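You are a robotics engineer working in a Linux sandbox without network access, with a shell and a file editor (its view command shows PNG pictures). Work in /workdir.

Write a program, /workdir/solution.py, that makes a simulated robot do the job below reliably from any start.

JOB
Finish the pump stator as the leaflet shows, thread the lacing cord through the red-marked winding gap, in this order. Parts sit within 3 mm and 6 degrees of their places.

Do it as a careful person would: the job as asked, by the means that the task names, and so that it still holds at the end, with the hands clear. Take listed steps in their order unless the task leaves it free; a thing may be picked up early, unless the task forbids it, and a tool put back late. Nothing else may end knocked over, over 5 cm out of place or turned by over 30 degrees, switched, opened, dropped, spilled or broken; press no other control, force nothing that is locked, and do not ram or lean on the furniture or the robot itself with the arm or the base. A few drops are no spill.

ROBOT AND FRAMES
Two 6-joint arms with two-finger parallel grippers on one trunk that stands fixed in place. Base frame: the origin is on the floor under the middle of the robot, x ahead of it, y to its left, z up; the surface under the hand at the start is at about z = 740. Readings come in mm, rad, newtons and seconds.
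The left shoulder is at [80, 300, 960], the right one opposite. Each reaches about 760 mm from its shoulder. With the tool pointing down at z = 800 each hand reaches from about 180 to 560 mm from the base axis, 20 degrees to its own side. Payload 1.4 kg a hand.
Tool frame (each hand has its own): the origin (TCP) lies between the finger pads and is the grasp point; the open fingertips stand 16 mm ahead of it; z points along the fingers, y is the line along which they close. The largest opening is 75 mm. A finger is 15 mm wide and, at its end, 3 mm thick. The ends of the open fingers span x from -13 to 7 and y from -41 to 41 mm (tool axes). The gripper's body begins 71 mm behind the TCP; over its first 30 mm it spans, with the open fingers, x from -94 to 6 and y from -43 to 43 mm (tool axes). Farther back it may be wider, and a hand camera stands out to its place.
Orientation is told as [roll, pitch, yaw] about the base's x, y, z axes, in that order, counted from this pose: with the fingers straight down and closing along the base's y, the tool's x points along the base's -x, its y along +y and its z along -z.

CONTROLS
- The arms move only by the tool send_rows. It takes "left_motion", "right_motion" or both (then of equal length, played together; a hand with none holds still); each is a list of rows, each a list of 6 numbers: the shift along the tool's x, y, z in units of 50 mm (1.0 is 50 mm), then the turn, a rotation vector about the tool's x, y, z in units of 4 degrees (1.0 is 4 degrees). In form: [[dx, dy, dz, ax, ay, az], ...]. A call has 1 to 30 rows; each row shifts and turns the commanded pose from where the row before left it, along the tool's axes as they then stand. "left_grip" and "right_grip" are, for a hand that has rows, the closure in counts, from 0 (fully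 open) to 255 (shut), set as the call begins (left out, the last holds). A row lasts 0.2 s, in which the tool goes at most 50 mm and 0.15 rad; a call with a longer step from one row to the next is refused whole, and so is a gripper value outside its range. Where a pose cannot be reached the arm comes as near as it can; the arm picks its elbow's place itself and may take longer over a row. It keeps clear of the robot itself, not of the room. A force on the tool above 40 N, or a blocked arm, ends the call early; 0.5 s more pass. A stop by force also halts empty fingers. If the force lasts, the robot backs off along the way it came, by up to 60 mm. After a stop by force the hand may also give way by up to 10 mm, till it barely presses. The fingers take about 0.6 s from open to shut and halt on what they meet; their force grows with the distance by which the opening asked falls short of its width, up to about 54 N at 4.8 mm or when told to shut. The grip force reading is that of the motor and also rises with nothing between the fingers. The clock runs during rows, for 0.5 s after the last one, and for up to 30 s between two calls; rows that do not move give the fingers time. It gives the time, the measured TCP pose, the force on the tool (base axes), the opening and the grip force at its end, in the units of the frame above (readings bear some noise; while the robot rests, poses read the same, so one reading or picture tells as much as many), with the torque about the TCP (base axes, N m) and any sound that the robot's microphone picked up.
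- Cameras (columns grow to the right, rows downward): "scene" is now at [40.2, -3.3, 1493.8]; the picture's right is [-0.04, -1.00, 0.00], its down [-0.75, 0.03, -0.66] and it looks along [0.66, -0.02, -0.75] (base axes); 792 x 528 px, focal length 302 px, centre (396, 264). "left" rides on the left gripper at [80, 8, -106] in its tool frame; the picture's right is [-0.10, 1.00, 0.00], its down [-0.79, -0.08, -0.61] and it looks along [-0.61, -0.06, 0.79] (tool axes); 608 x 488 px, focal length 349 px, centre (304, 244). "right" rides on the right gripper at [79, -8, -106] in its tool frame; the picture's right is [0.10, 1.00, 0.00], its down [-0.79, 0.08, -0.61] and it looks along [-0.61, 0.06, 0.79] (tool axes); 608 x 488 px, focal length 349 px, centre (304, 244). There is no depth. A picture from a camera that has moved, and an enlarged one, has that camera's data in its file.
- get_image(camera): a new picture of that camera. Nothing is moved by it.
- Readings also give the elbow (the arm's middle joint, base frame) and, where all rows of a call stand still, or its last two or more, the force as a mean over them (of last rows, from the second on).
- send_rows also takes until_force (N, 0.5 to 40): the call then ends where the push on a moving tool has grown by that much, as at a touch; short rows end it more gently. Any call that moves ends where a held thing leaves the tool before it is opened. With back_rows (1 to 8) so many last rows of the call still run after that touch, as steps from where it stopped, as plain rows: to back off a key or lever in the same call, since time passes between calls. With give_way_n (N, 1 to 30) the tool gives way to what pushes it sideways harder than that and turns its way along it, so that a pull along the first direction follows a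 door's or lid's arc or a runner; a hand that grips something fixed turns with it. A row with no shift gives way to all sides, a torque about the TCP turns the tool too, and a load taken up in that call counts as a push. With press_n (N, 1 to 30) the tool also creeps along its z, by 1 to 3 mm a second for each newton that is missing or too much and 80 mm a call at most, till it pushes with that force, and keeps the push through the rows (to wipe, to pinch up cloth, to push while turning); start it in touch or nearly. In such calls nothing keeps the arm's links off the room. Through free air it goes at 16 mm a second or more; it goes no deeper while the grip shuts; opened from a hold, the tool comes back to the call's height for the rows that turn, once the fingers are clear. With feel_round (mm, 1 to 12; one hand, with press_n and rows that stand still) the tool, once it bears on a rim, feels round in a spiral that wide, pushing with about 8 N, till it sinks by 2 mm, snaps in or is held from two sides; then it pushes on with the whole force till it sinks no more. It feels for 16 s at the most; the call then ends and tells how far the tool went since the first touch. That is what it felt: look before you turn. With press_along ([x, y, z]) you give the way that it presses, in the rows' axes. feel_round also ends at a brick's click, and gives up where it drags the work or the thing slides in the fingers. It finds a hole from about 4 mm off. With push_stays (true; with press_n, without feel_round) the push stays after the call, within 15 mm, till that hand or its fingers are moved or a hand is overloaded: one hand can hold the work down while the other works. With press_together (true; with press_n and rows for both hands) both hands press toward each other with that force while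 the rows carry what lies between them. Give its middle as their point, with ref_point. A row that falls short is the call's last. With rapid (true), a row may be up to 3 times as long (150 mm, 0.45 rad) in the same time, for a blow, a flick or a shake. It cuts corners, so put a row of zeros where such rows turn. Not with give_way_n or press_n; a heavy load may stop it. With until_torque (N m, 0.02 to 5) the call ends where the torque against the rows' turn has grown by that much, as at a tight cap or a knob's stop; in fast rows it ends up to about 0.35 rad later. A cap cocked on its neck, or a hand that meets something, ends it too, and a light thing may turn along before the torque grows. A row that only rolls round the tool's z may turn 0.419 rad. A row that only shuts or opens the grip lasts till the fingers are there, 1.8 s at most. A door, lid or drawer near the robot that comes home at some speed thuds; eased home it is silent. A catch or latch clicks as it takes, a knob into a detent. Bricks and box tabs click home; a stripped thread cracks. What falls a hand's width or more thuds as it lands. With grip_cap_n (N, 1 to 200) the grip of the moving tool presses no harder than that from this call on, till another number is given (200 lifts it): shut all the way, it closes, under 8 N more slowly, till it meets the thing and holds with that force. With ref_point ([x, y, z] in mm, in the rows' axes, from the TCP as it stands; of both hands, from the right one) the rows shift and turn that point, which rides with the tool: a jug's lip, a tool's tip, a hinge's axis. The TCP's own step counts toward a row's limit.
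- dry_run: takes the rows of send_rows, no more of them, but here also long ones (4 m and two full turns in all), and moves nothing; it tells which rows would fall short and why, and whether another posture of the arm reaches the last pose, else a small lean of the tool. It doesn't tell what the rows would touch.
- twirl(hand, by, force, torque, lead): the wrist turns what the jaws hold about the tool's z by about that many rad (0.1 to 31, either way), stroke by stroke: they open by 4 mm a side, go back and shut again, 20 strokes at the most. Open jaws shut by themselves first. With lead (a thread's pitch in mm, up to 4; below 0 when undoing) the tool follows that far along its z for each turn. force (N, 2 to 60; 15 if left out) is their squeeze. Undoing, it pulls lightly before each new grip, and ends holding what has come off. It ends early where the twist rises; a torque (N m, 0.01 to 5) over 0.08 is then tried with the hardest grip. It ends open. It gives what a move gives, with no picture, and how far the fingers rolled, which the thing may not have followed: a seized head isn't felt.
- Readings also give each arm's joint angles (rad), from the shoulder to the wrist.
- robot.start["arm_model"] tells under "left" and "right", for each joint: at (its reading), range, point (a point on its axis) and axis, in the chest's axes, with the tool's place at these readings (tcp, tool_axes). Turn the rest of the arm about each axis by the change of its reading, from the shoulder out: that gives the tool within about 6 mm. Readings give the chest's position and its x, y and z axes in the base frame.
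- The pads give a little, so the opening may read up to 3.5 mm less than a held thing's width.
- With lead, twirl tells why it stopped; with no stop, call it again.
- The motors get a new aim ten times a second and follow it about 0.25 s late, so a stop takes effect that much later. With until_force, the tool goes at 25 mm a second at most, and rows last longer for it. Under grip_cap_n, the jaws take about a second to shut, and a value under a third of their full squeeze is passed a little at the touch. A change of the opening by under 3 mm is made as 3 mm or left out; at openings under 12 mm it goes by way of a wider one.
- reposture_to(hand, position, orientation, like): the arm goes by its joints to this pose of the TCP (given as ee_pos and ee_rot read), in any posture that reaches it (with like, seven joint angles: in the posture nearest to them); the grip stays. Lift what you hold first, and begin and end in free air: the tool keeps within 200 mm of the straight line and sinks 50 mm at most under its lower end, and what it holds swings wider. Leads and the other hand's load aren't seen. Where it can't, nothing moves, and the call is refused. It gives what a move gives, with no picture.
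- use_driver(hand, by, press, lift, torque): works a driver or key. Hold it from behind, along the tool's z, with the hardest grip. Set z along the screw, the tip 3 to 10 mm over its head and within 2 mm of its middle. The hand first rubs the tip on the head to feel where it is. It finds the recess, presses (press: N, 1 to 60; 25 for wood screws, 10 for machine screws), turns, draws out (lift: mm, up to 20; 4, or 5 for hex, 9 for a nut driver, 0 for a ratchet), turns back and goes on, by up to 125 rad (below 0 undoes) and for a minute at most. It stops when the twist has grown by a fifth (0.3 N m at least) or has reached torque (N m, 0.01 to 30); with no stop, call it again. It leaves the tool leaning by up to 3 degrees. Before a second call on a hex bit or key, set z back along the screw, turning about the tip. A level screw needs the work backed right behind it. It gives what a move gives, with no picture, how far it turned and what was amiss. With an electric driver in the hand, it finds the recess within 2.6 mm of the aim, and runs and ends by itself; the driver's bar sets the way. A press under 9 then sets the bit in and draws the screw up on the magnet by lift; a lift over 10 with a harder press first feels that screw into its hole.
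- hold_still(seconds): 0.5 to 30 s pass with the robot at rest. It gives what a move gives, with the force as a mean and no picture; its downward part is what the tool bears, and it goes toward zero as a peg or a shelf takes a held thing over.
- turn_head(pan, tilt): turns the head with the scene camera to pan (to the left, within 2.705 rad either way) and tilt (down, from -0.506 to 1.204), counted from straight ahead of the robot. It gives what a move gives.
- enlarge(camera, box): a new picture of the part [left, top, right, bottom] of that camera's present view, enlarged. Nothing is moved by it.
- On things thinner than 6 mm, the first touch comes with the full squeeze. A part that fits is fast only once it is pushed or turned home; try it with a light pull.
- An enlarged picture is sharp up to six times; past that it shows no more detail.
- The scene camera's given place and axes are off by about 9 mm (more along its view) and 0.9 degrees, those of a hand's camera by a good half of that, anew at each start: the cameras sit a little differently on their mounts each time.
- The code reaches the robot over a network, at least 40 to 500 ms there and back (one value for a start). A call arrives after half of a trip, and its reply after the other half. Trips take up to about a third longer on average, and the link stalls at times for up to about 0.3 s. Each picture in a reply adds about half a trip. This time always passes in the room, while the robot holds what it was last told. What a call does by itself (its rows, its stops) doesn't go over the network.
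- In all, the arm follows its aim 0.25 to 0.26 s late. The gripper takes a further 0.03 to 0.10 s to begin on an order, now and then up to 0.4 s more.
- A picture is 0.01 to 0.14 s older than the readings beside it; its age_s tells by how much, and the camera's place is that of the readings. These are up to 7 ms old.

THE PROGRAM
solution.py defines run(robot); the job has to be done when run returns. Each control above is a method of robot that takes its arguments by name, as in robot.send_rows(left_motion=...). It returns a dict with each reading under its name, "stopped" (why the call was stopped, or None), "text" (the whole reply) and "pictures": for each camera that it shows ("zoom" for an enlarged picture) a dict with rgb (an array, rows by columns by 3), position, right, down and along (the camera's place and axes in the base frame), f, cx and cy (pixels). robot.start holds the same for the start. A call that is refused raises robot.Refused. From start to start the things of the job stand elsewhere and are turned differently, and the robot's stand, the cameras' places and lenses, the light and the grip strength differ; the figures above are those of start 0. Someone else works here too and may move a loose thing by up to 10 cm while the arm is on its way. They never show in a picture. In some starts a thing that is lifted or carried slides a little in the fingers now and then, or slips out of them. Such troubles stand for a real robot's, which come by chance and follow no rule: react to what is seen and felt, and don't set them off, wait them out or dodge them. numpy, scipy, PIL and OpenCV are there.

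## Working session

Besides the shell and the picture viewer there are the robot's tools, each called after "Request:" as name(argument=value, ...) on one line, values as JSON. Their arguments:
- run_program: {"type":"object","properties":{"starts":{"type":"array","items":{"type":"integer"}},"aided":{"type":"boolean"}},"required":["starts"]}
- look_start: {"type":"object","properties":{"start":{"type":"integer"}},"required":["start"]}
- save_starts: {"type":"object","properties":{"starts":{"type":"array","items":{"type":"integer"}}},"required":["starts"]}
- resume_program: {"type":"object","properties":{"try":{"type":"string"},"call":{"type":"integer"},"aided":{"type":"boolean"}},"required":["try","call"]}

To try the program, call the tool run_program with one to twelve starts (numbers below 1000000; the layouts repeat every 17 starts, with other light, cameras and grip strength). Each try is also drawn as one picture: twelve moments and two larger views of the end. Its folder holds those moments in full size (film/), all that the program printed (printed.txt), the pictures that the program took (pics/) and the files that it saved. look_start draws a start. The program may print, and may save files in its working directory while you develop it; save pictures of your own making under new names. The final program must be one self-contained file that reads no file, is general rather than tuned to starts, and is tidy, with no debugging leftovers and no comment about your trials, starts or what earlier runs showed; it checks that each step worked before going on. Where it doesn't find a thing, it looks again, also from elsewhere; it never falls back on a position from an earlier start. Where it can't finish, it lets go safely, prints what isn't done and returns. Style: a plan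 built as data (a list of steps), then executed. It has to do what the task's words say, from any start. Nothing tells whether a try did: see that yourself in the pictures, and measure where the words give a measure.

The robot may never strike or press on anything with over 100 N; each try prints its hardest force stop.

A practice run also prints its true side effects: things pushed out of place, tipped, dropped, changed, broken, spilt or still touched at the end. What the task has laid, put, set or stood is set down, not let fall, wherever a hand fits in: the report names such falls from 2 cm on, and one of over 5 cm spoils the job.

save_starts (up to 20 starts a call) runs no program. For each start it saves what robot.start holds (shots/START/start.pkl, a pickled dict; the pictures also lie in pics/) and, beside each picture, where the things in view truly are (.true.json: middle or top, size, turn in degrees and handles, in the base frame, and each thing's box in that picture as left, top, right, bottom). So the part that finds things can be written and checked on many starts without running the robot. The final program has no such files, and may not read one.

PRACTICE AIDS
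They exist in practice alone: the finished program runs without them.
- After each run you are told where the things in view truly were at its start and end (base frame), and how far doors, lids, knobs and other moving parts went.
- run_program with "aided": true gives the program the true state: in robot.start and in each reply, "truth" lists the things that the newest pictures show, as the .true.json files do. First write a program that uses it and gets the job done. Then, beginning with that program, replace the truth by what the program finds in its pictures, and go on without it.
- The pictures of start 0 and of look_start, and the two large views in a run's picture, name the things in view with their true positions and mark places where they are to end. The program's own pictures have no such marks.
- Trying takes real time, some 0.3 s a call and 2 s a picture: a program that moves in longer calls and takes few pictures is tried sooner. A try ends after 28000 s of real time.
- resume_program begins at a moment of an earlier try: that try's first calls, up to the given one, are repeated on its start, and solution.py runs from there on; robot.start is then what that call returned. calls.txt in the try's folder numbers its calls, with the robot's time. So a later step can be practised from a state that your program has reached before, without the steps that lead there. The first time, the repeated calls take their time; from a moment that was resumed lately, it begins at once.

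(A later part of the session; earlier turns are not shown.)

```bash
cd /workdir/dev; cat work.py
```

```text
from hands import *

# ---------------------------------------------------------------- putting parts in


class Fitter(Hands):
    def post(self, arm, tools, points, part, stay=True):
        """Send the other hand's camera to where it sees these points from the side while the arm's tool takes these poses."""
        watcher = arm.partner
        own = unit(points.mean(0) - (tools[0] @ arm.mount)[:3, 3])
        near = watcher.joints + self.chance.normal(0, 0.5 * (not stay), 6)

        def cost(sights, postures):
            return np.abs(postures - near).max(1) + 10 * np.maximum(np.abs(sights @ own) - 0.5, 0)

        others = [arm.joints_for(tool) for tool in tools] + [arm.joints]
        try:
            self.travel(watcher, self.vantage(watcher, points, part, cost, (15, 60), (220, 320), others, stay), insist=False)
        except Unreachable:
            self.park(watcher)
        else:
            if not watcher.trimmed:
                self.sight_stator(self.photo(watcher, Z * 25, 200), 12)

    def watch(self, arm, point, span, part):
        """A picture of a part from an arm's camera that the stator has set right, or None."""
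        local = apply(inv(arm.camera), point)
        if not (arm.trimmed and local[2] < 510 and (np.abs(local[:2]) < local[2] * arm.lens[1] / arm.lens[0] / 2).all()):
            return None
        view = self.photo(arm, point, span)
        self.sight_stator(view)
        return self.screen(view, part)

    def measure(self, arm, seat, span=125):
        """Set the held part's pose right by pictures of it with the stator."""
        part = arm.held
        part.T = arm.tool @ arm.in_hand
        point = (part.centre + seat.over(seat.T, seat.STROKE)[:3, 3]) / 2
        own = self.photo(arm, point, span)
        placed = self.sight_stator(own, 4 if arm.trimmed else 16)
        part.T = arm.tool @ arm.in_hand
        lever, snug = leverage(HERE, part.T[:3, 3]), self.slack(arm, self.SNUG)
        placed = self.DRIFT * (2 if arm.trimmed else 12) if placed is None else 4 * lever @ placed @ lever.T + self.DRIFT / 4
        view = seat.watched and self.watch(arm.partner, point, span, part)
        held = self.fit_held(arm, own, not view or locate(part, [view], part.T, placed + 4 * snug).share < 0.7).covariance
        if view:
            self.compare(arm, view, placed, 4 * (snug if held is None else held), seat.offset(part.T)[0] > seat.STROKE + 8)

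    def compare(self, arm, view, placed, held, in_the_open):
        """Correct the hand's place and the part's place in it, with these covariances, by the other hand's picture."""
        part = arm.held
        fit, slack = locate(part, [view], part.T, placed + held, 3), self.slack(arm, self.SLID)
        if fit.share < 0.75 and in_the_open:
            other = locate(part, [view], part.T, placed + slack, 12)
            log("  wide", fit.share, fit.merit, "->", other.share, other.merit, twist_to(part.T, other.T))
            if other.share > 0.8 and other.merit > fit.merit + 0.2:
                fit, held = other, slack
        miss = twist_to(part.T, fit.T)
        log("watched", fit.share, fit.count, miss, view=view, items=[(part, fit.T)])
        if fit.share > 0.6 and fit.count >= 20:
            arm.trim(nudged(part.T, placed @ np.linalg.solve(placed + held, miss)) @ inv(part.T))
            arm.in_hand, part.T = inv(arm.tool) @ fit.T, fit.T
            if held is slack and (np.array(apart(arm.expected, arm.in_hand)) > (3, 5)).any():
                log("SLID by watcher")
                arm.keep(part, Hold(inv(arm.in_hand), arm.hold.width))

    def enter(self, arm, seat, chain):
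        """Line the held part up with the seat's mouth and lead it in; True if the pictures show it inside."""
        def lead(lift):
            self.lead(arm, arm.in_hand, seat.over(chain.way, lift), -seat.out, 3, seat.FORCE)

        self.measure(arm, seat)
        lead(seat.STROKE + 4)
        for _ in range(6):
            self.measure(arm, seat)
            lift, miss = seat.offset(arm.held.T)
            log("AT", lift - seat.STROKE, miss)
            if np.linalg.norm(miss) < seat.PLAY:
                break
            arm.glide(shift(-0.8 * miss) @ seat.over(arm.aim, max(seat.STROKE + 5 - lift, 0)))
        checkpoint(self, "mouth")
        depth, arm.expected = min(seat.ENTRY, seat.STROKE - chain.lift), arm.in_hand
        lead(seat.STROKE - depth)
        self.measure(arm, seat)
        lift, miss = seat.offset(arm.held.T)
        log("ENTRY", lift < seat.STROKE - depth / 2 and np.linalg.norm(miss) < seat.ASTRAY, lift - seat.STROKE, miss)
        if lift > seat.STROKE - depth / 2 or np.linalg.norm(miss) > seat.ASTRAY:
            return False
        self.lead(arm, arm.in_hand, seat.over(chain.way, chain.lift), -seat.out, 7, seat.FORCE + 2.5, 0.2)
        checkpoint(self, "release")
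        self.measure(arm, seat)
        seat.released = max(seat.offset(arm.held.T)[0], 0)
        log("RELEASE", seat.released < min(seat.STROKE - 0.7 * depth, seat.DROP + 4), seat.offset(arm.held.T))
        return seat.released < min(seat.STROKE - 0.7 * depth, seat.DROP + 4)

    def insert(self, chain, seat):
        """Put the held part into its seat and let go; False if it has slid so that it needs another hold."""
        arm, hold = chain.links[0]
        part = arm.held
        tools = [seat.over(chain.way, lift) @ hold.T for lift in (seat.STROKE, chain.lift, seat.STROKE + self.APPROACH)]
        self.travel(arm, arm.joints_for(tools[-1]))
        points = np.vstack([apply(seat.over(chain.way, seat.STROKE + 4), part.spine(0, part.LENGTH * 0.6)),
                            apply(seat.T, part.spine(*part.SHOWN))])
        checkpoint(self, "approach")
        for attempt in range(6):
            seat.watched = attempt >= seat.ALONE
            if seat.watched:
                self.post(arm, tools, points, part, attempt % 2 == 0)
            self.measure(arm, seat, 200)
            if arm.hold is not hold:
                return False
            self.lead(arm, arm.in_hand, seat.over(chain.way, seat.STROKE + self.HOVER), -seat.out, 14, 8)
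            seat.part, seat.arm, part.seated = part, arm, True
            if self.enter(arm, seat, chain):
                arm.let_go(5)
                arm.glide(seat.over(arm.aim, seat.RETREAT), 6)
                return True
            part.seated, seat.released = False, np.inf
            arm.glide(seat.over(arm.aim, seat.STROKE + 25 - min(seat.offset(part.T)[0], seat.STROKE - seat.ENTRY)), 5)
            arm.keep(part, arm.hold)
        raise Trouble(f"the {part.NAME} would not go in")

    def look_across(self, arm, seat):
        """Take a camera to where it sees a seat across the bore."""
        way = apply(turn(Z, self.chance.uniform(-25, 25)), unit(seat.T[:3, 3] * (1, 1, 0)))
        points = apply(seat.T, seat.part.spine(*seat.part.SHOWN))
        with contextlib.suppress(Unreachable):
            self.travel(arm, self.vantage(arm, points, seat.part, lambda sights, _: -sights @ way, (25, 50), (170, 260),
                                          [arm.partner.joints]), insist=False)
            self.sight_stator(self.photo(arm, Z * 25, 200), 12)

    def examine(self, seat, lookers):
        """Find how the part has come to rest in its seat; where it doesn't show, these arms look from elsewhere in turn."""
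        part = seat.part
        point = apply(seat.T, Z * np.mean(part.SHOWN))
        for looker in (None, *lookers):
            if looker:
                self.look_across(looker, seat)
            views = [self.watch(arm, point, 130, part) for arm in self.arms if looker or seat.watched or arm is seat.arm]
            T = seat.find([view for view in views if view])
            for view in filter(None, views):
                log("examine", view.arm.name, view=view, items=[(part, seat.T if T is None else T)])
            log_truth(part.NAME)
            if T is not None:
                part.T, part.seated, part.lost = T, True, False
                return
        part.seated = False
        raise Lost(part)

    def touching(self, arm, tool, way, part, T):
        """Where the shut fingers, coming along this way toward a tool pose, first touch a part that stands at T."""
        balls, tool = arm.gripper.balls(0), shift(-way * 20) @ tool
        for _ in range(12):
            gap = min((part.distance(apply(inv(T) @ tool, balls[:, :3])) - balls[:, 3]).min(),
                      arm.gripper.distance(apply(inv(tool) @ T, part.spots), 0).min())
            if gap < 0.2:
                break
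            tool = shift(way * gap) @ tool
        return tool

    def fingering(self, part, way, points, goal):
        """An arm and the two ends of a stroke of its shut fingers that pushes the part to the goal, near one of the points."""
        tools = []
        for heading, tilt, roll in itertools.product(range(0, 360, 15), range(0, 80, 8), range(-90, 91, 30)):
            axes = tool_axes(heading, tilt) @ turn(Z, roll)
            corners = apply(axes, Gripper.SHUT_TIP)
            leading = corners @ (way - Z / 2)
            tools += [shift(point - corners[leading > leading.max() - 2].mean(0)) @ axes for point in points]
        tools, options = np.array(tools), []
        for arm in self.arms:
            spares = np.min([arm.spare(shift(by) @ tools) for by in (Z * 35 - way * 5, way * 10)], 0)
            for k in self.chance.permutation(np.flatnonzero(spares > 6))[:200]:
                if self.room_at(arm, tools[k], 0, part) > 0.5:
                    first = shift(-way * 5) @ self.touching(arm, tools[k], way, part, part.T)
                    last = self.touching(arm, tools[k], way, part, goal)
                    gap = min(self.room_at(arm, T, 0, part) for T in (shift(Z * 35) @ first, first, last))
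                    spare = min(spares[k], arm.spare(last))
                    if gap > 0.5 and spare > 4:
                        cost = scarce(gap, 5, 16) + scarce(spare, 45, 60) + apart(first, tools[k])[0] / 2 + 3 * first[2, 2]
                        options.append((cost, len(options), arm, first, last))
        if not options:
            raise Trouble(f"no finger reaches the {part.NAME}")
        log("fingering", len(options), min(options)[0], min(options)[2].name, min(options)[3][:3, 1:].T, twist_to(*min(options)[3:]))
        return min(options)[2:]

    def nudge(self, seat, way, points, goal):
        """Push a seated part along this way, near one of these points, with the shut fingertips till it would stand at the goal."""
        part = seat.part
        arm, first, last = self.fingering(part, way, points, goal)
        above = shift(Z * 35) @ first
        self.travel(arm, arm.joints_for(above), 0)
        self.post(arm, [first, last, above], self.exposed(part), part)
        for height in (35, 12, 0):
            self.settle(arm, shift(Z * height) @ first, 2.5 if height else 1.5)
            self.sight_stator(self.photo(arm, part.centre, 160), 12)
        self.lead(arm, HERE, last, way, 3, 8)
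        log("nudged", twist_to(last, arm.tool), view=self.photo(arm.partner, part.centre, 100))
        arm.glide(shift(-way * 6) @ arm.aim, 3)
        arm.glide(shift(Z * 40) @ arm.aim, 6)

    def plan_for(self, seat):
        """The chain for the part in the hand, or for the handiest one; a hemmed-in part is first brought into the open."""
        holder = self.holder
        parts = [part for part in self.parts if isinstance(part, seat.kind) and (not part.seated or holder and holder.held is part)]
        for moves in range(5):
            if all(part.lost for part in parts):
                self.find(parts[0])
            known = [part for part in parts if not part.lost]
            chain = self.chain(seat, known, holder)
            part = chain.part if chain else known[0]
            stubborn = isinstance(part, Bodkin) and (not chain or part.misses > 1)
            awkward = (stubborn or chain and len(chain.links) > 1) and not (holder or part.racked or moves == 4)
            way = self.way_out(part) if awkward else None
            if way is None:
                break
            if stubborn:
                self.tow(part, way)
            else:
                self.carry_out(chain, way)
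        if not chain:
            raise Trouble("no grip takes it there")
        return chain

    def place(self, seat):
        for _ in range(12):
            chain = self.plan_for(seat)
            if not chain.links[0][0].held:
                self.pick(chain)
            elif len(chain.links) > 1:
                self.hand_over(chain)
            elif self.insert(chain, seat):
                return
        raise Trouble("it keeps sliding in the fingers")

    def fit(self, seat):
        """Put a part into its seat and see that it sits right; one that was lost there is looked for there once more."""
        if seat.part and seat.part.lost and not self.holder:
            with contextlib.suppress(Lost):
                self.examine(seat, (seat.arm, seat.arm.partner))
        for _ in range(6):
            if self.holder or not (seat.part and seat.part.seated):
                self.place(seat)
                checkpoint(self, "placed")
            self.examine(seat, (seat.arm.partner, seat.arm) * 2)
            push = seat.remedy(seat.part)
            if not push:
                return
            self.nudge(seat, *push)
        raise Trouble("it won't sit right")
```

```bash
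cd /workdir/dev; cat vision.py
```

```text
from geom import *

# ---------------------------------------------------------------- fitting outlines to pictures

# A cue weighs a pixel's four shades so that the inside of an edge scores high.
DARK, DIM = (-0.6, -0.25, -0.15, 0), (-1.6, -0.2, -0.2, 0)
RED, BLUE, YELLOW = (1.3, -1.3, 0, 0), (-0.8, 0, 0.8, 0), (0, 1.0, -1.0, 0)
COPPER, WHITE, STRAW, EITHER = (0.8, 0, -0.8, 0), (-0.6, 0, 0.8, 0), (0, 0, 0, 1.0), (0, 0, 0, 0)


def shades(rgb):
    """The logarithms of red, green and blue, and the likeness to pale yellow paper, which the sun may bleach to white."""
    levels = np.log(rgb + 12)
    warm, yellow = levels[..., 0] - levels[..., 1], levels[..., 1] - levels[..., 2]
    straw = np.maximum(yellow - np.abs(warm - 0.05) - 1.5 * np.maximum(warm - 0.3, 0) - 0.05, 0)
    glare = np.clip((rgb[..., :2].min(-1) - 215) / 30, 0, 1)
    return np.concatenate([levels, (1.5 * straw + 0.25 * glare)[..., None]], -1)


class View:
    """A picture with its camera's pose (x right, y down, z along)."""

    def __init__(self, picture, T=None):
        self.rgb = np.asarray(picture["rgb"])
        self.plain = self.rgb.astype(np.float32)
        self.shades = shades(self.plain)
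        self.f, self.centre = picture["f"], np.array([picture["cx"], picture["cy"]]) - 0.5
        axes = np.column_stack([picture[k] for k in ("right", "down", "along")])
        self.told = pose(Rotation.from_matrix(axes).as_matrix(), picture["position"])
        self.T = self.told if T is None else T
        self.size = np.array(self.rgb.shape[1::-1])
        self.screens, self.blurred = [], {}

    def project(self, points):
        local = apply(inv(self.T), points)
        depth = np.maximum(local[..., 2], 1.0)
        return self.centre + self.f * local[..., :2] / depth[..., None], depth

    def ray(self, pixel):
        xy = (np.asarray(pixel, float) - self.centre) / self.f
        return unit(np.concatenate([xy, np.ones_like(xy[..., :1])], -1) @ self.T[:3, :3].T)

    def at_height(self, pixel, z):
        ray, eye = self.ray(pixel), self.T[:3, 3]
        return eye + ray * ((z - eye[2]) / ray[..., 2])[..., None]

    def frames(self, points, border=4):
        pixels, depth = self.project(points)
        return ((pixels > border) & (pixels < self.size - 1 - border)).all(-1) & (depth > 20)

    def shows(self, points):
        shown = self.frames(points)
        for screen in self.screens:
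            shown[shown] = ~hidden(points[shown], self.T[:3, 3], screen)
        return shown


def hidden(points, eye, solid):
    """Which of the points have something solid on the way to the eye."""
    span = np.linalg.norm(eye - points, axis=1)
    steps = np.r_[np.arange(2, 20, 1.5), np.arange(20, 150, 3.0), np.arange(150, 420, 9.0)]
    steps = steps[steps < span.max(initial=0) - 20]
    if not len(steps):
        return np.zeros(len(points), bool)
    spots = points[:, None] + unit(eye - points)[:, None] * steps[:, None]
    return (solid(spots.reshape(-1, 3)).reshape(spots.shape[:2]) & (steps < span[:, None] - 20)).any(1)


def sample(image, pixels):
    flat = pixels.reshape(-1, pixels.shape[-2], 2).astype(np.float32)
    values = cv2.remap(image, flat, None, cv2.INTER_LINEAR, borderMode=cv2.BORDER_REPLICATE)
    return values.reshape(pixels.shape[:-1] + image.shape[2:])


def edge(a, b, outward, cue, step=1.5):
    """Rows of point, direction, outward direction and cue along a straight edge."""
    a, b = np.asarray(a, float), np.asarray(b, float)
    count = max(1, int(np.linalg.norm(b - a) / step))
    points = a + (b - a) * ((np.arange(count) + 0.5) / count)[:, None]
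    return np.hstack([points, np.tile(np.r_[unit(b - a), outward, cue], (count, 1))])


def arc(radius, z, outward, cue, step, span=(0, 360), centre=(0, 0)):
    """The same along a level arc; outward is given as (radial, upward)."""
    count = max(1, int(np.radians(span[1] - span[0]) * radius / step))
    angles = np.radians(span[0] + (span[1] - span[0]) * (np.arange(count) + 0.5) / count)
    radial = np.c_[np.cos(angles), np.sin(angles), np.zeros(count)]
    return np.hstack([radial * radius + np.r_[centre, z], np.cross(Z, radial),
                      radial * outward[0] + Z * outward[1], np.tile(cue, (count, 1))])


def moved(T, edges):
    R = T[:3, :3]
    return np.hstack([apply(T, edges[:, :3]), edges[:, 3:6] @ R.T, edges[:, 6:9] @ R.T, edges[:, 9:]])


def flanks(eye, centre, radius, low, high, cue, step=1.5):
    """The two contour lines of an upright cylinder."""
    toward = np.r_[eye[:2] - centre[:2], 0]
    lean = radius / np.linalg.norm(toward)
    rows = []
    for side in (-1, 1):
        normal = unit(toward) * lean + side * np.cross(Z, unit(toward)) * np.sqrt(max(1 - lean ** 2, 0))
        foot = np.r_[centre[:2], 0] + normal * radius
        rows.append(edge(foot + Z * low, foot + Z * high, normal, cue, step))
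    return np.vstack(rows)


def contour(corners, eye, cue, steps=(1.2, 0.6)):
    """The contour of the convex body with these corners; steps are for long and for short edges."""
    middle = corners.mean(0)
    sight = unit(middle - eye)
    across = unit(np.cross(sight, (0.31, 0.52, 0.8)))
    rays = corners - eye
    flat = np.c_[rays @ across, rays @ np.cross(sight, across)] / (rays @ sight)[:, None]
    ring = corners[cv2.convexHull((flat * 1000).astype(np.float32), returnPoints=False)[:, 0]]
    rows = []
    for a, b in zip(ring, np.roll(ring, -1, 0)):
        outward = unit(np.cross(a - eye, b - eye))
        rows.append(edge(a, b, outward * np.sign(outward @ (a - middle)), cue, steps[int(np.linalg.norm(b - a) < 12)]))
    return np.vstack(rows)


def outline(pieces, eye, cue):
    """The outline of several convex bodies together."""
    contours = [contour(corners, eye, cue) for corners in pieces]
    rows = np.vstack(contours)
    beside = rows[:, :3] + 0.15 * rows[:, 6:9] - eye
    return rows[~np.any([(beside @ each[:, 6:9].T < 0).all(1) for each in contours], 0)]


def image_edges(view, edges):
    """Pixels of edge points and their outward unit normals in the picture."""
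    pixels, depth = view.project(edges[:, :3])
    along = unit(view.project(edges[:, :3] + 0.1 * edges[:, 3:6])[0] - pixels)
    normals = np.c_[along[:, 1], -along[:, 0]]
    outward = view.project(edges[:, :3] + 0.1 * edges[:, 6:9])[0] - pixels
    return pixels, normals * np.where((normals * outward).sum(1) < 0, -1, 1)[:, None], depth


def contrast(difference, cues):
    """How well a step in colour (inside less outside) suits each edge's cue."""
    signed = np.einsum("n...c,nc->n...", difference, cues)
    unsigned = np.abs(difference[..., :3]).mean(-1)
    free = ~cues.any(1).reshape((-1,) + (1,) * (signed.ndim - 1))
    return np.maximum(np.where(free, unsigned, signed), 0)


def saturated(strength):
    return strength / (strength + 0.25)


def falls(profile):
    """The drop from inside to outside at each place along profiles across edges."""
    return (2 * (profile[:, 2:-4] + profile[:, 1:-5] - profile[:, 4:-2] - profile[:, 5:-1])
            + profile[:, :-6] - profile[:, 6:]) / 5


def seek_edges(view, edges, reach):
    """For each edge point, the offset (pixels) to the likeliest step within reach, and its strength."""
    pixels, normals, _ = image_edges(view, edges)
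    pitch = max(0.5, reach / 12)
    half = int(np.ceil(reach / pitch)) + 18
    offsets = np.arange(-half, half + 1) * pitch
    along = np.c_[normals[:, 1], -normals[:, 0]]
    lines = pixels[:, None] + normals[:, None] * offsets[:, None]
    profile = sum(sample(view.plain, lines + along[:, None] * k) for k in (-2, -1, 0, 1, 2)) / 5
    steps = contrast(falls(shades(profile)), edges[:, 9:])
    # The soft border of a shadow goes on falling to both sides; a true edge does not.
    steps = saturated(np.maximum(steps[:, 10:-10] - np.minimum(steps[:, :-20], steps[:, 20:]), 0))
    profile, offsets = profile[:, 10:-10], offsets[13:-13]
    here = steps[:, 4:-4]
    merit = here * (here >= steps[:, 3:-5]) * (here > steps[:, 5:-3]) * np.exp(-0.5 * (offsets[4:-4] / (0.6 * reach)) ** 2)
    rows, best = np.arange(len(edges)), merit.argmax(1) + 4
    strength = np.where(merit.max(1) > 0, steps[rows, best], 0)
    # Logarithms draw an edge toward its darker side, so its exact place is read from plain values.
    drops = falls(profile)
    drops = np.einsum("nkc,nc->nk", drops, unit(drops[rows, best]))
    for _ in range(3):
        best = best - 1 + np.argmax([drops[rows, best + k] for k in (-1, 0, 1)], 0)
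    a, b, c = (drops[rows, best + k] for k in (-1, 0, 1))
    fine = 0.5 * (a - c) / np.minimum(a - 2 * b + c, -1e-6)
    return offsets[best] + np.clip(fine, -0.5, 0.5) * pitch, strength


def seen_edges(shape, T, view):
    """The edges of a shape at pose T that the view shows, in the shape's frame."""
    eye = apply(inv(T), view.T[:3, 3])
    edges = shape.edges(eye)
    endwise = np.abs((unit(eye - edges[:, :3]) * edges[:, 3:6]).sum(1))
    edges = edges[endwise < (0.95 if 2 * (endwise < 0.95).sum() > len(edges) else 0.998)]
    return edges[view.shows(apply(T, edges[:, :3]))]


# A fitted pose, the share of its edges that were found, their number, the pose's covariance, a finer measure
# than the share by which to compare fits, and the same for the few edges that fix a slim shape lengthwise.
Fit = collections.namedtuple("Fit", "T share count covariance merit ends", defaults=(0.0, 0, None, 0.0, 0.0))


def refine(shape, views, T, doubt, reaches=(10, 6, 4, 2.5, 2), prior=None):
    """Pull the shape's edges onto the pictures' edges; doubt tells how far it may stray from prior."""
    prior = T if prior is None else prior
    stiffness = np.diag(1 / doubt ** 2) if doubt.ndim == 1 else np.linalg.inv(doubt)
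    result = Fit(T)
    for reach in reaches:
        matches = []
        for view in views:
            local = seen_edges(shape, T, view)
            if len(local) >= 4:
                edges = moved(T, local)
                pixels, normals, _ = image_edges(view, edges)
                offsets, strength = seek_edges(view, edges, reach)
                matches.append((view, local[:, :3], normals, (pixels * normals).sum(1) + offsets, strength))
        if not matches:
            return result
        strength = np.concatenate([match[4] for match in matches])
        for scale in (reach, reach / 2, reach / 3, max(reach / 5, 0.5)):
            rows, misses = [], []
            for view, local, normals, found, _ in matches:
                points = apply(T, local)
                pixels, depth = view.project(points)
                lean = -(normals * (pixels - view.centre)).sum(1) / view.f
                push = (np.c_[normals, lean] @ view.T[:3, :3].T) * (view.f / depth)[:, None]
                rows.append(np.hstack([push, np.cross(points - T[:3, 3], push)]))
                misses.append(found - (pixels * normals).sum(1))
            rows, misses = np.vstack(rows), np.concatenate(misses)
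            weights = np.where(strength > 0.15, strength, 0) / (1 + (misses / scale) ** 2) ** 2
            weights = weights / max(1.5, reach / 2) ** 2
            normal = rows.T @ (rows * weights[:, None]) + stiffness
            T = nudged(T, np.linalg.solve(normal, rows.T @ (misses * weights) + stiffness @ twist_to(T, prior)))
        good = (strength > 0.2) & (np.abs(misses) < 1.2)
        merits = np.minimum(strength / 0.4, 1) / (1 + misses ** 2)
        normals = np.vstack([match[2] for match in matches])
        endwise = (normals @ np.linalg.eigh(normals.T @ normals)[1][:, 0]) ** 2
        result = Fit(T, good.mean(), int(good.sum()), np.linalg.inv(normal),
                     merits.sum() / (len(merits) + 4), merits @ endwise / (endwise.sum() + 2))
    return result


def slide(shape, view, T, reach, blur=1.5):
    """Shift the shape across the picture, by up to reach pixels, to where its edges suit best."""
    edges = seen_edges(shape, T, view)
    if len(edges) < 8:
        return 0.0, T
    edges = moved(T, edges[::len(edges) // 250 + 1])
    pixels, normals, depth = image_edges(view, edges)
    if blur not in view.blurred:
        view.blurred[blur] = cv2.GaussianBlur(view.shades, (0, 0), blur * 0.7)
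    smooth = view.blurred[blur]
    steps = np.arange(-reach, reach + 1, blur * 1.3)
    shifts = np.stack(np.meshgrid(steps, steps), -1).reshape(-1, 2)
    spots, across = pixels[:, None] + shifts, normals[:, None] * blur * 1.2
    suits = saturated(contrast(sample(smooth, spots - across) - sample(smooth, spots + across), edges[:, 9:]))
    score = suits.mean(0) * (1 - 0.15 * (shifts ** 2).sum(1) / reach ** 2)
    best = score.argmax()
    middle = pixels.mean(0)
    way = (view.ray(middle + shifts[best]) - view.ray(middle)) * depth.mean()
    return score[best], shift(way) @ T


def best_fit(shape, views, guesses, stray, prior, doubt, keep=3):
    """Slide the guesses over the first view by up to stray mm, and refine the best of them."""
    view = views[0]
    reach = float(np.clip(stray * view.f / np.linalg.norm(prior[:3, 3] - view.T[:3, 3]), 6, 150))
    blur = max(1.5, reach / 26)
    slid = sorted((slide(shape, view, guess, reach, blur) for guess in guesses), key=lambda s: -s[0])
    reaches = (5 * blur, 3.5 * blur, 2.5 * blur, 4, 2.5, 2)
    fits = [refine(shape, views, guess, doubt, reaches, prior) for _, guess in slid[:keep]]
    return max(fits, key=lambda fit: fit.merit, default=Fit(prior))


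def locate(shape, views, T, doubt, tries=1, keep=3):
    """Find the shape near pose T, from so many guesses."""
    covariance = np.diag(doubt ** 2) if doubt.ndim == 1 else doubt
    sight = unit(T[:3, 3] - views[0].T[:3, 3])
    chance = np.random.default_rng(len(views) + tries)
    guesses = [T]
    for depth in np.linspace(-2, 2, tries - 1) * np.sqrt(sight @ covariance[:3, :3] @ sight):
        guesses.append(nudged(T, np.r_[sight * depth, chance.multivariate_normal(np.zeros(6), covariance)[3:]]))
    return best_fit(shape, views, guesses, 2.5 * np.sqrt(np.diag(covariance)[:3].max()), T, doubt, keep)


def slopes_of(view, cue):
    """How steeply the cue falls in each of 16 directions, at half the picture's size and with a margin."""
    smooth = cv2.GaussianBlur(view.shades @ np.float32(cue), (0, 0), 1.5)
    dx, dy = (cv2.Sobel(smooth, cv2.CV_32F, k, 1 - k)[::2, ::2] / 2 for k in (1, 0))
    return [np.pad(saturated(np.maximum(-dx * float(np.cos(a)) - dy * float(np.sin(a)), 0)), 150) for a in np.arange(16) * np.pi / 8]


def scan(view, slopes, edges, middle, count):
    """The scores and level shifts with which these edges suit the picture best, in an upright strip of it round their middle."""
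    edges = edges[::len(edges) // 90 + 1]
    pixels, normals, _ = image_edges(view, edges)
    centre = view.project(middle)[0]
    left, right = (np.clip(centre[0] + np.array([-0.12, 0.12]) * view.size[0], 0, view.size[0]) / 2).astype(int)
    score = np.zeros((view.size[1] // 2, right - left), np.float32)
    ways = np.round(np.arctan2(normals[:, 1], normals[:, 0]) * 8 / np.pi).astype(int) % 16
    for (column, row), way in zip(np.clip((pixels - centre) / 2 + 150, 0, 300).round().astype(int), ways):
        score += slopes[way][row:row + len(score), column + left:column + right]
    rows, columns = np.nonzero(score == cv2.dilate(score, np.ones((15, 15), np.uint8)))
    return [(score[rows[k], columns[k]] / len(ways), view.at_height((2 * (left + columns[k]), 2 * rows[k]), middle[2]) - middle)
            for k in np.argsort(-score[rows, columns])[:count]]
```

```bash
cd /workdir/dev; cat grips.py | head -150; cat drive.py; cat drive.json
```

```text
from eyes import *

# ---------------------------------------------------------------- choosing grips


def scarce(margin, ample, weight):
    """The cost of a margin that is less than ample."""
    return weight * max(1 / margin - 1 / ample, 0)


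class Hold:
    """A way to hold a part: the tool's pose in the part's frame, the width between the pads, how much wider they come, their force."""

    def __init__(self, T, width, cost=0.0, gape=13.0, force=200):
        self.T, self.width, self.cost, self.gape, self.force = T, width, cost, gape, force

    @property
    def opening(self):
        return self.width + self.gape


def pinch(height, heading, tilt, bite):
    """The tool's pose with its fingertips bite mm beyond a part's middle line at this height."""
    return shift(Z * height) @ tool_axes(heading, tilt) @ shift(Z * (bite - Gripper.TIP))


def sheet_pinch(side, along, tilt, dip=7.0):
    """Pads on a separator's faces, coming from one side, their lowest corner dip mm under its top edge."""
    slope = np.tan(np.radians(tilt))
    behind, ahead = min(17 - along, dip * slope), min(17 + along, dip / slope, 12 * np.cos(np.radians(tilt)))
    middle = along + (behind - ahead) / 2
    chord = shift(-X * Separator.RADIUS) @ station(side * np.degrees(middle / Separator.RADIUS), Separator.RADIUS)
    corner = shift(0, side * (along - middle), Separator.LENGTH - dip)
    return chord @ corner @ tool_axes(-90 * side, tilt) @ shift(-Gripper.FRONT, 0, -Gripper.TIP)


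def rim_pinch(roll, along, tilt, heading):
    """A light hold on the curved rims of a lying separator, along which its bend keeps it stiff."""
    lying = Separator.lying(roll)
    floor = apply(lying, Separator(HERE).spots)[:, 2].min()
    tool = turn(Z, heading) @ shift(along, 0, floor + 0.4) @ tool_axes(0, tilt) @ shift(-Gripper.FRONT, 0, -Gripper.TIP)
    return Hold(inv(lying) @ tool, Separator.LENGTH, 30, force=3)


def level_pinch(kind, roll, along, tilt, dip, heading=0):
    """A hold on the sides of a lying part, the pads' lowest corner ahead of its middle and under its top by these mm."""
    height, width = np.roll(kind.HALF, roll // 90)
    tool = shift(along, 0, height - dip) @ tool_axes(heading, tilt) @ shift(-Gripper.FRONT, 0, -Gripper.TIP)
    return Hold(inv(kind.lying(roll)) @ tool, 2 * width, 10 / dip + 15 / (kind.LENGTH / 2 - abs(along)))


@functools.lru_cache(None)
def holds_for(kind):
    if kind is Wedge:
        holds = [Hold(pinch(59, 0, tilt, 5), 9, abs(tilt - 53) / 4) for tilt in (20, 35, 44, 47, 50, 53, 56, 59, 62, 65, 80)]
        holds += [Hold(pinch(31, 0, tilt, 5), 9, 2) for tilt in (70, 90, 110)]
        holds += [Hold(pinch(height, 0, 90, 1.2), 9, 8) for height in (31, 50)]
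    elif kind is Separator:
        holds = [Hold(sheet_pinch(side, along, tilt), 1, abs(tilt - 45) / 8 + abs(along) / 10)
                 for side in (-1, 1) for along in (-12, -4, 4, 11) for tilt in (26, 34, 42, 50, 58, 64, 70, 74, 78)]
        holds += [rim_pinch(roll, along, tilt, heading) for heading in (-90, 90)
                  for roll, along, tilt in ((0, 0, 0), (0, -4, 22), (0, -4, 42), (180, 6, 0), (180, -15, 22), (180, -15, 42))]
    elif kind is Bodkin:
        holds = [level_pinch(kind, roll, along, tilt, dip) for roll, dips in ((0, (2.4, 3.5, 5)), (90, (3.2, 4.2)))
                 for dip in dips for tilt in (20, 26, 32, 38, 44, 50, 56) for along in (-22, -26)]
        holds += [level_pinch(kind, roll, along, tilt, dip, heading) for roll, dip in ((0, 2.4), (90, 4))
                  for along in (0, 16) for tilt in (0, 30) for heading in (0, 180)]
        holds += [Hold(hold.T, hold.width, hold.cost + 20, 6) for hold in holds[-16:]]
    else:
        holds = [Hold(pinch(41, 0, tilt, 5), 7.6, abs(tilt - 50) / 6) for tilt in range(35, 72, 5)]
        holds += [Hold(pinch(height, 0, 90, 3.5), 7.6, 8) for height in (8, 37)]
    return [Hold(S @ hold.T, hold.width, hold.cost, hold.gape, hold.force) for S in kind.symmetries() for hold in holds]


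class Seat:
    """Where a part belongs. Lifts are counted from its pose T along out, the way by which it comes in.

    It enters at STROKE, aimed within PLAY; ENTRY deeper it is within ASTRAY of the middle, unless it has gone past.
    It is let go between LEAST and DROP, and the hand goes back by RETREAT. FORCE tells that it bears on something.
    ways are the poses, with their costs, in which it may be brought; rests are those in which it may then be found.
    The other hand's camera helps once it has been tried ALONE times.
    """

    ENTRY, ASTRAY, FORCE, RETREAT, LOOSE, ALONE = 8, 3.0, 3.5, 40, spread(0.8, 2), 0
    out, part, arm, watched, released = Z, None, None, False, np.inf

    def over(self, way, lift):
        return shift(self.out * lift) @ way

    def find(self, views):
        """The pose in which these pictures show its part at rest, no farther out than where it was let go, or None."""
        rests = [T for T in self.rests if self.offset(T)[0] < self.released + 4]
        likely = sorted(rests, key=lambda T: -refine(self.part, views, T, self.LOOSE, (8, 4)).merit)[:8]
        fit = max((refine(self.part, views, T, self.LOOSE, (8, 5, 3, 2)) for T in likely), key=lambda fit: fit.merit)
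        log("SEATED", fit.share, fit.count, twist_to(HERE, inv(self.T) @ fit.T))
        return fit.T if fit.share > 0.45 and fit.count >= 20 else None

    def remedy(self, part):
        """The way, the points and the goal of the push that sets the part right, if it needs one."""
        if self.offset(part.T)[0] > 2.8:
            return -Z, apply(part.T, level_ring(np.multiply(part.HALF, 0.7), part.LENGTH)), self.T
        return None

    def offset(self, T):
        """The lift of this pose, and how far its middle line misses the mouth's middle."""
        lift = (T[:3, 3] - self.T[:3, 3]) @ self.out
        miss = apply(T, Z * max(self.STROKE - lift, 0)) - self.T[:3, 3]
        return lift, miss - miss @ self.out * self.out


class Slot(Seat):
    kind, STROKE, LEAST, DROP, PLAY = Wedge, Wedge.LENGTH - Stator.WEDGE_REST, 27, 36, 1.0
    ASTRAY, ALONE = 4.5, 2

    def __init__(self, angle):
        self.name, self.T = f"slot wedge at {angle:g} degrees", station(angle, Stator.SLOT, -self.STROKE)
        self.ways = [(self.T, 0)]

    def find(self, views):
        """Seen across the bore, a wedge is an even dark red in front of the striped copper; find where that ends."""
        lifts = np.arange(-6, 45, 0.5)
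        face = apply(self.T, [[(-Wedge.HALF[0], y, Wedge.LENGTH + lift) for y in np.linspace(-2.6, 2.6, 13)] for lift in lifts])
        tops = []
        for view in views:
            if unit(self.T[:3, 3] + Z * self.STROKE - view.T[:3, 3]) @ self.T[:3, 0] > 0.6 and view.shows(face[:16, 6]).all():
                colour = np.log(sample(view.plain, view.project(face)[0]) + 6)
                even = (colour.mean(2).std(1) < 0.2) & ((colour[..., 0] - colour[..., 1]).mean(1) > 0.7)
                tops.append(lifts[np.argmin(even)])
        tops = [top for top in tops if top > -4]
        log("SEATED", tops)
        return self.over(self.T, max(min(tops) - 2, 0)) if tops else None


class Pocket(Seat):
    kind, STROKE, LEAST, DROP, PLAY = Separator, Stator.RING[3] - Stator.GROOVE_FLOOR, 0, 9, 1.0

    def __init__(self, angle):
        self.name, self.T = f"phase separator at {angle:g} degrees", station(angle, Stator.GROOVE, Stator.GROOVE_FLOOR)
        self.ways = [(self.T @ turn(Y, lean), lean / 2) for lean in range(0, 25, 4)]
        self.rests = [self.T @ shift(X * foot * Stator.GROOVE_PLAY) @ turn(Y, lean)
                      for foot, lean in ((0, 0), (-1, 0), (1, 0), (-1, 5), (-1, 10), (1, -5), (1, -10))]
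        self.bias = -0.45

    def remedy(self, part):
        outward, along = self.T[:3, 0], self.T[:3, 1]
        lean, aside = outward @ part.T[:3, 2], along @ (part.centre - self.T[:3, 3])
        if abs(lean) > 0.07:
            way = -outward * np.sign(lean)
            goal = shift(way * 0.75 + outward * self.bias) @ self.T
            self.bias -= 0.6 * np.sign(lean)
"""development driver: runs job.plan with logging, checkpoints, step choice and resuming (see drive.json)"""
import devlog,traceback,os,json,builtins,resource
builtins.traceback=traceback
from job import *
def run(robot):
    start=os.getcwd().split('start')[-1].split('_')[0]
    conf=json.load(open('/workdir/dev/drive.json')); conf={**conf.get('all',{}),**conf.get(start,{})}
    robot=devlog.Spy(robot); devlog.STATE['limit']=conf.get('limit',7000); devlog.STATE['held']=conf.get('held'); devlog.STATE['light']=conf.get('light')
    try:
        if 'resume' in conf:
            job=devlog.restore(robot,*conf['resume'],Job)
        else:
            job=Job(robot); job.steps=plan(job); job.index=0
        if 'before' in conf: exec(conf['before'])
        while job.index<len(job.steps):
            step=job.steps[job.index]
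            if job.index not in conf.get('skip',[]) and job.index<conf.get('stop',99):
                log('=====',job.index,step.name,'cpu',round(__import__('time').process_time()),'MB',resource.getrusage(resource.RUSAGE_SELF).ru_maxrss//1024)
                checkpoint(job,f'step {job.index}')
                if str(job.index) in conf.get('at',{}): exec(conf['at'][str(job.index)],{**globals(),'job':job,'step':step})
                trouble=job.attempt(step)
                if trouble:
                    log('GAVE UP',step.name,trouble); print('gave up',step.name,trouble)
                    job.give_up(trouble)
                    if job.index<5 or job.index>16 or conf.get('halt'): break
            job.index+=1
        if 'after' in conf: exec(conf['after'])
        log('end',view=job.photo(None,np.array([-40,0,-20.]),260)); log_truth('ALL')
    except Exception:
        log(traceback.format_exc()); print('exception')
{"all":{"limit":9000,"held":1,"light":1}}
```

```bash
cd /workdir/dev; cat heldtest.py heldan.py; ls /tmp/held | wc -l; ls -la /tmp/heldres.pkl; ./py heldan.py 2>&1 | tail -30; du -sh /workdir /workdir/runs
```

```text
import devlog,pickle,glob,cv2,builtins,traceback,sys,multiprocessing as mp
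builtins.traceback=traceback; devlog.STATE['offline']=True
from job import *
builtins.log=lambda *a,**k:None
def load(f):
    d=pickle.load(open(f,'rb')); T=d['T']
    v=View(dict(rgb=cv2.imdecode(d['png'],1),f=d['f'],cx=d['centre'][0]+.5,cy=d['centre'][1]+.5,right=T[:3,0],down=T[:3,1],along=T[:3,2],position=T[:3,3]))
    v.arm=d['arm']; d['job'].screen(v,d['arm'].held); return d,v
def gap(part,A,B):
    p=np.array([[0,0,0],[0,0,part.LENGTH]]); return np.linalg.norm(apply(A,p)-apply(B,p),axis=1).max()
def both(job,arm,view,in_hand,expected):
    part,prior=arm.held,arm.tool@expected
    fit=refine(part,[view],arm.tool@in_hand,job.slack(arm,job.SNUG),(8,5,3,2),prior)
    other=locate(part,[view],prior,job.slack(arm,job.SLID),8,2)
    return fit._replace(covariance=None),other._replace(covariance=None)
def one(f):
    d,v=load(f); job,arm=d['job'],d['arm']; part=arm.held
    if isinstance(part,(Bodkin,)): return None
    rng=np.random.default_rng(hash(f[-12:])%1000 if 0 else int(f[-8:-4]))
    fit,other=both(job,arm,v,arm.in_hand,arm.expected)
    out=dict(f=f,kind=part.NAME.split()[-1],caller=d['caller'],may=d['may'],seated=part.seated,fit=fit,other=other,gap=gap(part,fit.T,other.T),slides=[])
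    for k in range(2 if not isinstance(part,Separator) and not part.seated else 0):
        a=rng.uniform(0,6.3); r=rng.uniform(3,7) if k==0 else rng.uniform(0,3); ang=0 if k==0 else rng.choice([-1,1])*rng.uniform(4,10)
        S=shift(r*np.cos(a),0,r*np.sin(a))@shift(0,0,11)@turn(Y,ang)@shift(0,0,-11); P=S@inv(arm.tool)@fit.T
        a,b=both(job,arm,v,P,P)
        out['slides'].append((a,b,gap(part,a.T,fit.T),gap(part,b.T,fit.T),gap(part,a.T,b.T)))
    return out
if __name__=='__main__':
    fs=sorted(glob.glob('/tmp/held/*/*.pkl'))
    with mp.Pool() as p: R=[r for r in p.map(one,fs,8) if r]
    pickle.dump(R,open('/tmp/heldres.pkl','wb')); print(len(R))
from heldtest import *
R=pickle.load(open('/tmp/heldres.pkl','rb'))
for kind in ('wedge','sleeve','separator'):
  for caller,seated in (('inspect',False),('measure',False),('measure',True)):
    v=[r for r in R if r['kind']==kind and r['caller']==caller and r['seated']==seated]
    print(kind,caller,seated,len(v),'share',np.percentile([r['fit'].share for r in v],[2,10,50]),'ends',np.percentile([r['fit'].ends for r in v],[2,10,25,50]),'differ',sum(r['gap']>2 for r in v))
print()
for r in sorted(R,key=lambda r:r['fit'].ends-r['other'].ends)[:45]:
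    a,b=r['fit'],r['other']
    print(r['f'][10:-4],r['kind'],r['caller'][:4],int(r['may']),int(r['seated']),f"gap {r['gap']:.1f} | {a.share:.2f} {a.merit:.2f} {a.ends:.2f} {a.count} | {b.share:.2f} {b.merit:.2f} {b.ends:.2f} {b.count}")
12
-rw-r--r-- 1 agent agent 893572 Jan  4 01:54 /tmp/heldres.pkl
202/0479 sleeve meas 0 1 gap 3.4 | 0.73 0.68 0.64 56 | 0.91 0.85 0.92 73
190/0126 wedge meas 1 0 gap 3.3 | 0.92 0.82 0.60 100 | 1.00 0.92 0.88 107
202/0474 sleeve meas 0 1 gap 3.4 | 0.71 0.66 0.63 55 | 0.90 0.85 0.91 72
202/0549 sleeve meas 1 1 gap 2.6 | 0.84 0.73 0.51 64 | 0.99 0.83 0.79 76
189/0114 wedge meas 1 0 gap 6.1 | 0.90 0.83 0.50 102 | 0.92 0.77 0.76 101
202/0517 sleeve meas 0 0 gap 5.3 | 0.58 0.60 0.62 45 | 0.96 0.79 0.87 74
193/0437 separator insp 1 0 gap 2.4 | 0.89 0.71 0.29 90 | 0.96 0.82 0.54 95
191/0404 sleeve insp 1 0 gap 2.8 | 0.87 0.76 0.59 65 | 0.99 0.77 0.84 75
202/0532 sleeve meas 0 1 gap 7.7 | 0.57 0.52 0.55 43 | 0.96 0.82 0.80 74
202/0529 sleeve meas 0 1 gap 6.2 | 0.64 0.58 0.62 49 | 1.00 0.84 0.86 77
193/0455 separator meas 0 1 gap 3.5 | 0.86 0.69 0.29 86 | 0.88 0.76 0.53 89
202/0468 sleeve meas 0 0 gap 3.4 | 0.65 0.64 0.68 50 | 0.78 0.72 0.91 62
201/0102 wedge insp 1 0 gap 3.0 | 0.39 0.31 0.44 41 | 0.47 0.36 0.67 50
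191/0384 separator meas 0 1 gap 2.4 | 0.75 0.67 0.04 40 | 0.83 0.71 0.27 43
202/0511 sleeve insp 1 0 gap 5.0 | 0.88 0.73 0.68 67 | 0.70 0.65 0.90 55
194/0494 sleeve meas 0 1 gap 2.0 | 0.85 0.79 0.67 63 | 1.00 0.90 0.88 75
198/0147 wedge meas 1 1 gap 4.6 | 0.66 0.57 0.31 78 | 0.73 0.63 0.52 77
191/0465 sleeve meas 1 1 gap 2.2 | 0.89 0.83 0.69 67 | 0.97 0.90 0.90 76
201/0335 separator meas 0 0 gap 0.6 | 0.95 0.71 0.29 54 | 0.98 0.76 0.50 54
191/0359 separator insp 1 0 gap 2.8 | 0.86 0.68 0.16 68 | 0.88 0.72 0.36 64
190/0123 wedge insp 1 0 gap 1.8 | 0.98 0.83 0.64 108 | 0.97 0.88 0.83 106
202/0539 sleeve meas 0 1 gap 5.8 | 0.99 0.64 0.63 76 | 0.96 0.80 0.80 74
194/0115 wedge meas 1 0 gap 4.3 | 0.93 0.84 0.59 102 | 0.95 0.76 0.76 105
193/0443 separator meas 0 0 gap 2.4 | 0.87 0.77 0.40 89 | 0.94 0.82 0.56 94
194/0365 separator insp 1 0 gap 3.0 | 0.56 0.44 0.19 80 | 0.56 0.46 0.35 74
197/0417 separator meas 0 1 gap 1.3 | 0.95 0.75 0.45 83 | 0.96 0.80 0.60 86
194/0499 sleeve meas 0 1 gap 2.4 | 1.00 0.84 0.74 74 | 1.00 0.91 0.89 75
194/0468 sleeve meas 0 1 gap 5.2 | 0.69 0.62 0.64 54 | 0.78 0.71 0.78 49
189/0348 separator meas 0 0 gap 1.0 | 0.72 0.64 0.65 62 | 0.76 0.66 0.78 61
194/0515 sleeve meas 0 1 gap 1.2 | 0.84 0.77 0.68 62 | 0.92 0.84 0.80 69
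1.3G	/workdir
```

```bash
cd /workdir/dev; sed -n 150,330p grips.py
```

```text
            self.bias -= 0.6 * np.sign(lean)
            return way, apply(part.T, [part.on_sheet(angle, part.LENGTH - 6) for angle in (-6, 0, 6)]), goal
        if abs(aside) > 2.3:
            rim = apply(part.T, [part.on_sheet(np.sign(along @ part.T[:3, 1] * aside) * part.SPAN, part.LENGTH - 8)])
            return unit(np.cross(rim[0], Z)) * np.sign(aside), rim, self.T
        return None


class Lead(Seat):
    STROKE, LEAST, DROP, PLAY = Stator.LEAD_TOP - Stator.COLLAR_TOP, 3, 18, 0.7

    def __init__(self, kind):
        self.name, self.kind = f"{kind.NAME} on its lead", kind
        self.T = station(Stator.LEADS[kind.COLOUR], Stator.LEAD, Stator.COLLAR_TOP)
        self.ways = [(self.T @ turn(Z, angle), 0) for angle in range(0, 360, 15)]
        self.rests = [self.over(self.T, lift) for lift in range(0, 30, 3)]


class Gap(Seat):
    """The bodkin's place in the marked gap, with its eye at the stack's rim."""

    kind, STROKE, LEAST, DROP, PLAY = Bodkin, Bodkin.LENGTH, 6, 21, 1.5
    ASTRAY, FORCE, RETREAT, LOOSE = 3.5, 7, 17, np.r_[2.5, 2.5, 0.4, np.radians([0.5, 0.5, 4])]

    def __init__(self):
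        self.name, self.out = "bodkin in the marked gap", station(Stator.GAP)[:3, 0]
        self.T = station(Stator.GAP, Stator.OUTSIDE - Bodkin.LENGTH, 6.5) @ turn(Y, 90)
        self.ways = [(self.T @ turn(Z, roll), 0) for roll in range(0, 360, 90)]
        self.aside, neck, waist = np.cross(Z, self.out), shift(self.out * Stator.SLOT), shift(self.out * 47.5)
        self.rests = [waist @ turn(Z, yaw) @ inv(waist) @ shift(-Z * drop) @ self.over(self.T, lift) @ turn(Z, roll)
                      for lift in range(-7, 27, 3) for roll, drop in ((0, 5), (90, 4), (180, 5))
                      for yaw in (0, -4.5, 4.5, -10, 10, -17, 17, -24, 24) if abs(yaw) < 12 or lift < 9]
        # Its point may also ride on one of the wedges beside the gap.
        self.rests += [shift(self.aside * side * 5.5 + Z * 11.5) @ neck @ turn(Z, -side * yaw) @ turn(self.aside, pitch)
                       @ inv(neck) @ shift(-Z * 6.5) @ self.over(self.T, lift)
                       for side in (-1, 1) for yaw in (-4, 3, 10) for pitch in (18, 21.5) for lift in range(-3, 10, 3)]

    def remedy(self, part):
        aside = apply(part.T, Z * 8) @ self.aside
        if part.T[2, 3] > Stator.WEDGE_TOP:
            aside = 11 * np.sign(part.centre @ self.aside)
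        elif abs(aside) < 6 or self.offset(part.T)[0] > 10:
            return None
        return -np.sign(aside) * self.aside, apply(part.T, part.spine(6, 15)), shift(-aside * self.aside) @ part.T


# The (arm, hold) pairs in turn, the pose that the last one leads to, the lift at which it lets go,
# and the part to begin with at its pose.
Chain = collections.namedtuple("Chain", "links way lift part start", defaults=(None, None, None))


class Planner(Eyes):
    """Finds a chain of holds, from hand to hand if need be, that takes a part into its seat."""

    BACK_OFF, HOVER, APPROACH = 35.0, 11.0, 40.0
    HANDOVER = 25.0

    def __init__(self, robot):
        super().__init__(robot)
        self.stances, self.meetings, self.finger_gaps = {}, {}, {}

    def room_at(self, arm, T, opening, part):
        return self.clearance(arm, arm.joints_for(T), opening, (part,), False)

    def delivery_cost(self, arm, hold, seat, way, part):
        """The cost of leading a part to this pose with this hold, and the lift at which to let it go."""
        mouth = seat.over(way, seat.STROKE)
        gap = self.room_at(arm, seat.over(way, seat.DROP) @ hold.T, hold.width + 3, part)
        for lift in (0, self.HOVER) if gap > 0.3 else ():
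            gap = min(gap, self.room_at(arm, seat.over(mouth, lift) @ hold.T, hold.width, part))
        unseen = hidden(mouth[None, :3, 3] + seat.out * 2, (mouth @ hold.T @ arm.mount)[:3, 3], self.stator.solid).any()
        options = [(np.inf, None)]
        for lift in np.arange(seat.DROP, seat.LEAST - 0.1, -3.0):
            T = seat.over(way, lift) @ hold.T
            gap = min(gap, self.room_at(arm, T, hold.width + 3, part)) if gap > 0.3 else gap
            if gap <= 0.3 or arm.spare(T) < 4:
                break
            options.append((8 * unseen + (lift - seat.LEAST) / 2 + scarce(gap, 3.8, 16), lift))
        return min(options, key=lambda option: option[0])

    def pick_poses(self, tool):
        return np.array([tool, tool @ shift(-Z * self.BACK_OFF), shift(Z * 45) @ tool])

    def pick_cost(self, arm, T, hold, part):
        gap = self.room_at(arm, T @ hold.T, hold.width, part)
        for tool in self.pick_poses(T @ hold.T)[:2] if gap > 0 else ():
            gap = min(gap, self.room_at(arm, tool, hold.opening, part))
        return scarce(gap + 0.5, 6, 6) if gap > 0 else np.inf

    def handover_cost(self, giver, given, taken):
        gap = self.finger_gap(giver, given, giver.partner, taken)
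        return scarce(gap, 12, 50) if gap > 3 and self.meeting(giver, given, taken) is not None else np.inf

    def finger_gap(self, giver, given, taker, taken):
        """The least gap between two hands that hold the same part, or come to it or leave it."""
        key = giver.name, given, taken
        if key not in self.finger_gaps:
            gaps = []
            for first, one, second, other in ((giver, given, taker, taken), (taker, taken, giver, given)):
                for back, opening in ((0, one.width), (0, one.opening), (self.BACK_OFF / 2, one.opening)):
                    if min(gaps, default=1) > 0:
                        balls = first.gripper.balls(opening)[::2]
                        points = apply(inv(other.T) @ one.T @ shift(-Z * back), balls[:, :3])
                        gaps.append((second.gripper.distance(points, other.width) - balls[:, 3]).min())
            self.finger_gaps[key] = min(gaps)
        return self.finger_gaps[key]

    def meeting(self, giver, given, taken):
        """A pose of the giver's tool, low over the bench's free middle, at which the other hand can take over."""
        key = giver.name, given, taken
        if key not in self.meetings:
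            self.meetings[key] = self.find_meeting(giver, given, giver.partner, taken)
        return self.meetings[key]

    def find_meeting(self, giver, given, taker, taken):
        if giver.name not in self.stances:
            middle = (giver.linkage.root[:3, 3] + taker.linkage.root[:3, 3]) / 2
            tools = np.tile(HERE, (40000, 1, 1))
            tools[:, :3, :3] = Rotation.from_quat(self.chance.normal(size=(len(tools), 4))).as_matrix()
            tools[:, :3, 3] = self.chance.uniform((-230, middle[1] - 70, 10), (-130, middle[1] + 70, 150), (len(tools), 3))
            self.stances[giver.name] = tools[np.minimum(giver.spare(tools), giver.spare(tools @ shift(-Z * self.BACK_OFF))) > 20]
        tools = self.stances[giver.name]
        others = tools @ inv(given.T) @ taken.T
        spares = np.min([giver.spare(tools), taker.spare(others), taker.spare(others @ shift(-Z * self.BACK_OFF))], 0)
        merits = np.minimum(spares, 45) - tools[:, 2, 3] / 8
        for k in [k for k in np.argsort(-merits)[:25] if spares[k] > 14]:
            own, other = giver.joints_for(tools[k]), taker.joints_for(others[k])
            if (min(self.clearance(arm, joints, 25, carrying=False) for arm, joints in ((giver, own), (taker, other))) > 25
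                    and self.elbow_room(giver, own, other, (given.opening, taken.opening)) > 1):
                return tools[k]
        return None

    def chain(self, seat, parts, holder=None):
        """The cheapest chain into the seat, searched backward; costly checks wait till their turn comes."""
        holds = {arm: holds_for(seat.kind) + [arm.hold] * (arm is holder) for arm in self.arms}
        queue, order, settled = [], itertools.count(), set()

        def offer(cost, chain, check=None):
            if cost < np.inf:
                heapq.heappush(queue, (cost, next(order), chain, check))

        ways = np.array([way for way, _ in seat.ways])
        for arm in self.arms:
            for hold in holds[arm]:
                spares = np.min([arm.spare(seat.over(ways, lift) @ hold.T) for lift in (seat.DROP, seat.STROKE + self.APPROACH)], 0)
                for (way, cost), spare in zip(seat.ways, spares):
                    if spare > 4 and abs((way @ hold.T)[2, 1]) < 0.5:
                        offer(hold.cost + cost + scarce(spare, 45, 60), Chain([(arm, hold)], way), "delivery")
        while queue:
            cost, _, chain, check = heapq.heappop(queue)
            arm, hold = chain.links[0]
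            if check == "pick":
                offer(cost + self.pick_cost(arm, chain.start, hold, chain.part), chain)
            elif chain.part:
                log("chain", cost, [(arm.name, holds[arm].index(hold)) for arm, hold in chain.links], chain.lift)
                return chain
            elif (arm, hold) in settled:
                continue
            elif check == "delivery":
                extra, lift = self.delivery_cost(arm, hold, seat, chain.way, holder and holder.held)
                offer(cost + extra, chain._replace(lift=lift))
            elif check == "handover":
                offer(cost + self.handover_cost(arm, hold, chain.links[1][1]), chain)
            else:
                settled.add((arm, hold))
                if arm is holder and hold is holder.hold:
                    offer(cost, chain._replace(part=holder.held))
                for part in [] if holder else parts:
                    for T in part.twins():
                        spare = arm.spare(self.pick_poses(T @ hold.T)).min()
                        if spare > 6:
                            offer(cost + scarce(spare, 45, 60), chain._replace(part=part, start=T), "pick")
                for before in holds[arm.partner] if len(chain.links) < 4 else ():
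                    if before.T[:3, 2] @ hold.T[:3, 2] < 0.2:
                        offer(cost + self.HANDOVER + before.cost,
                              chain._replace(links=[(arm.partner, before)] + chain.links), "handover")
        return None
```

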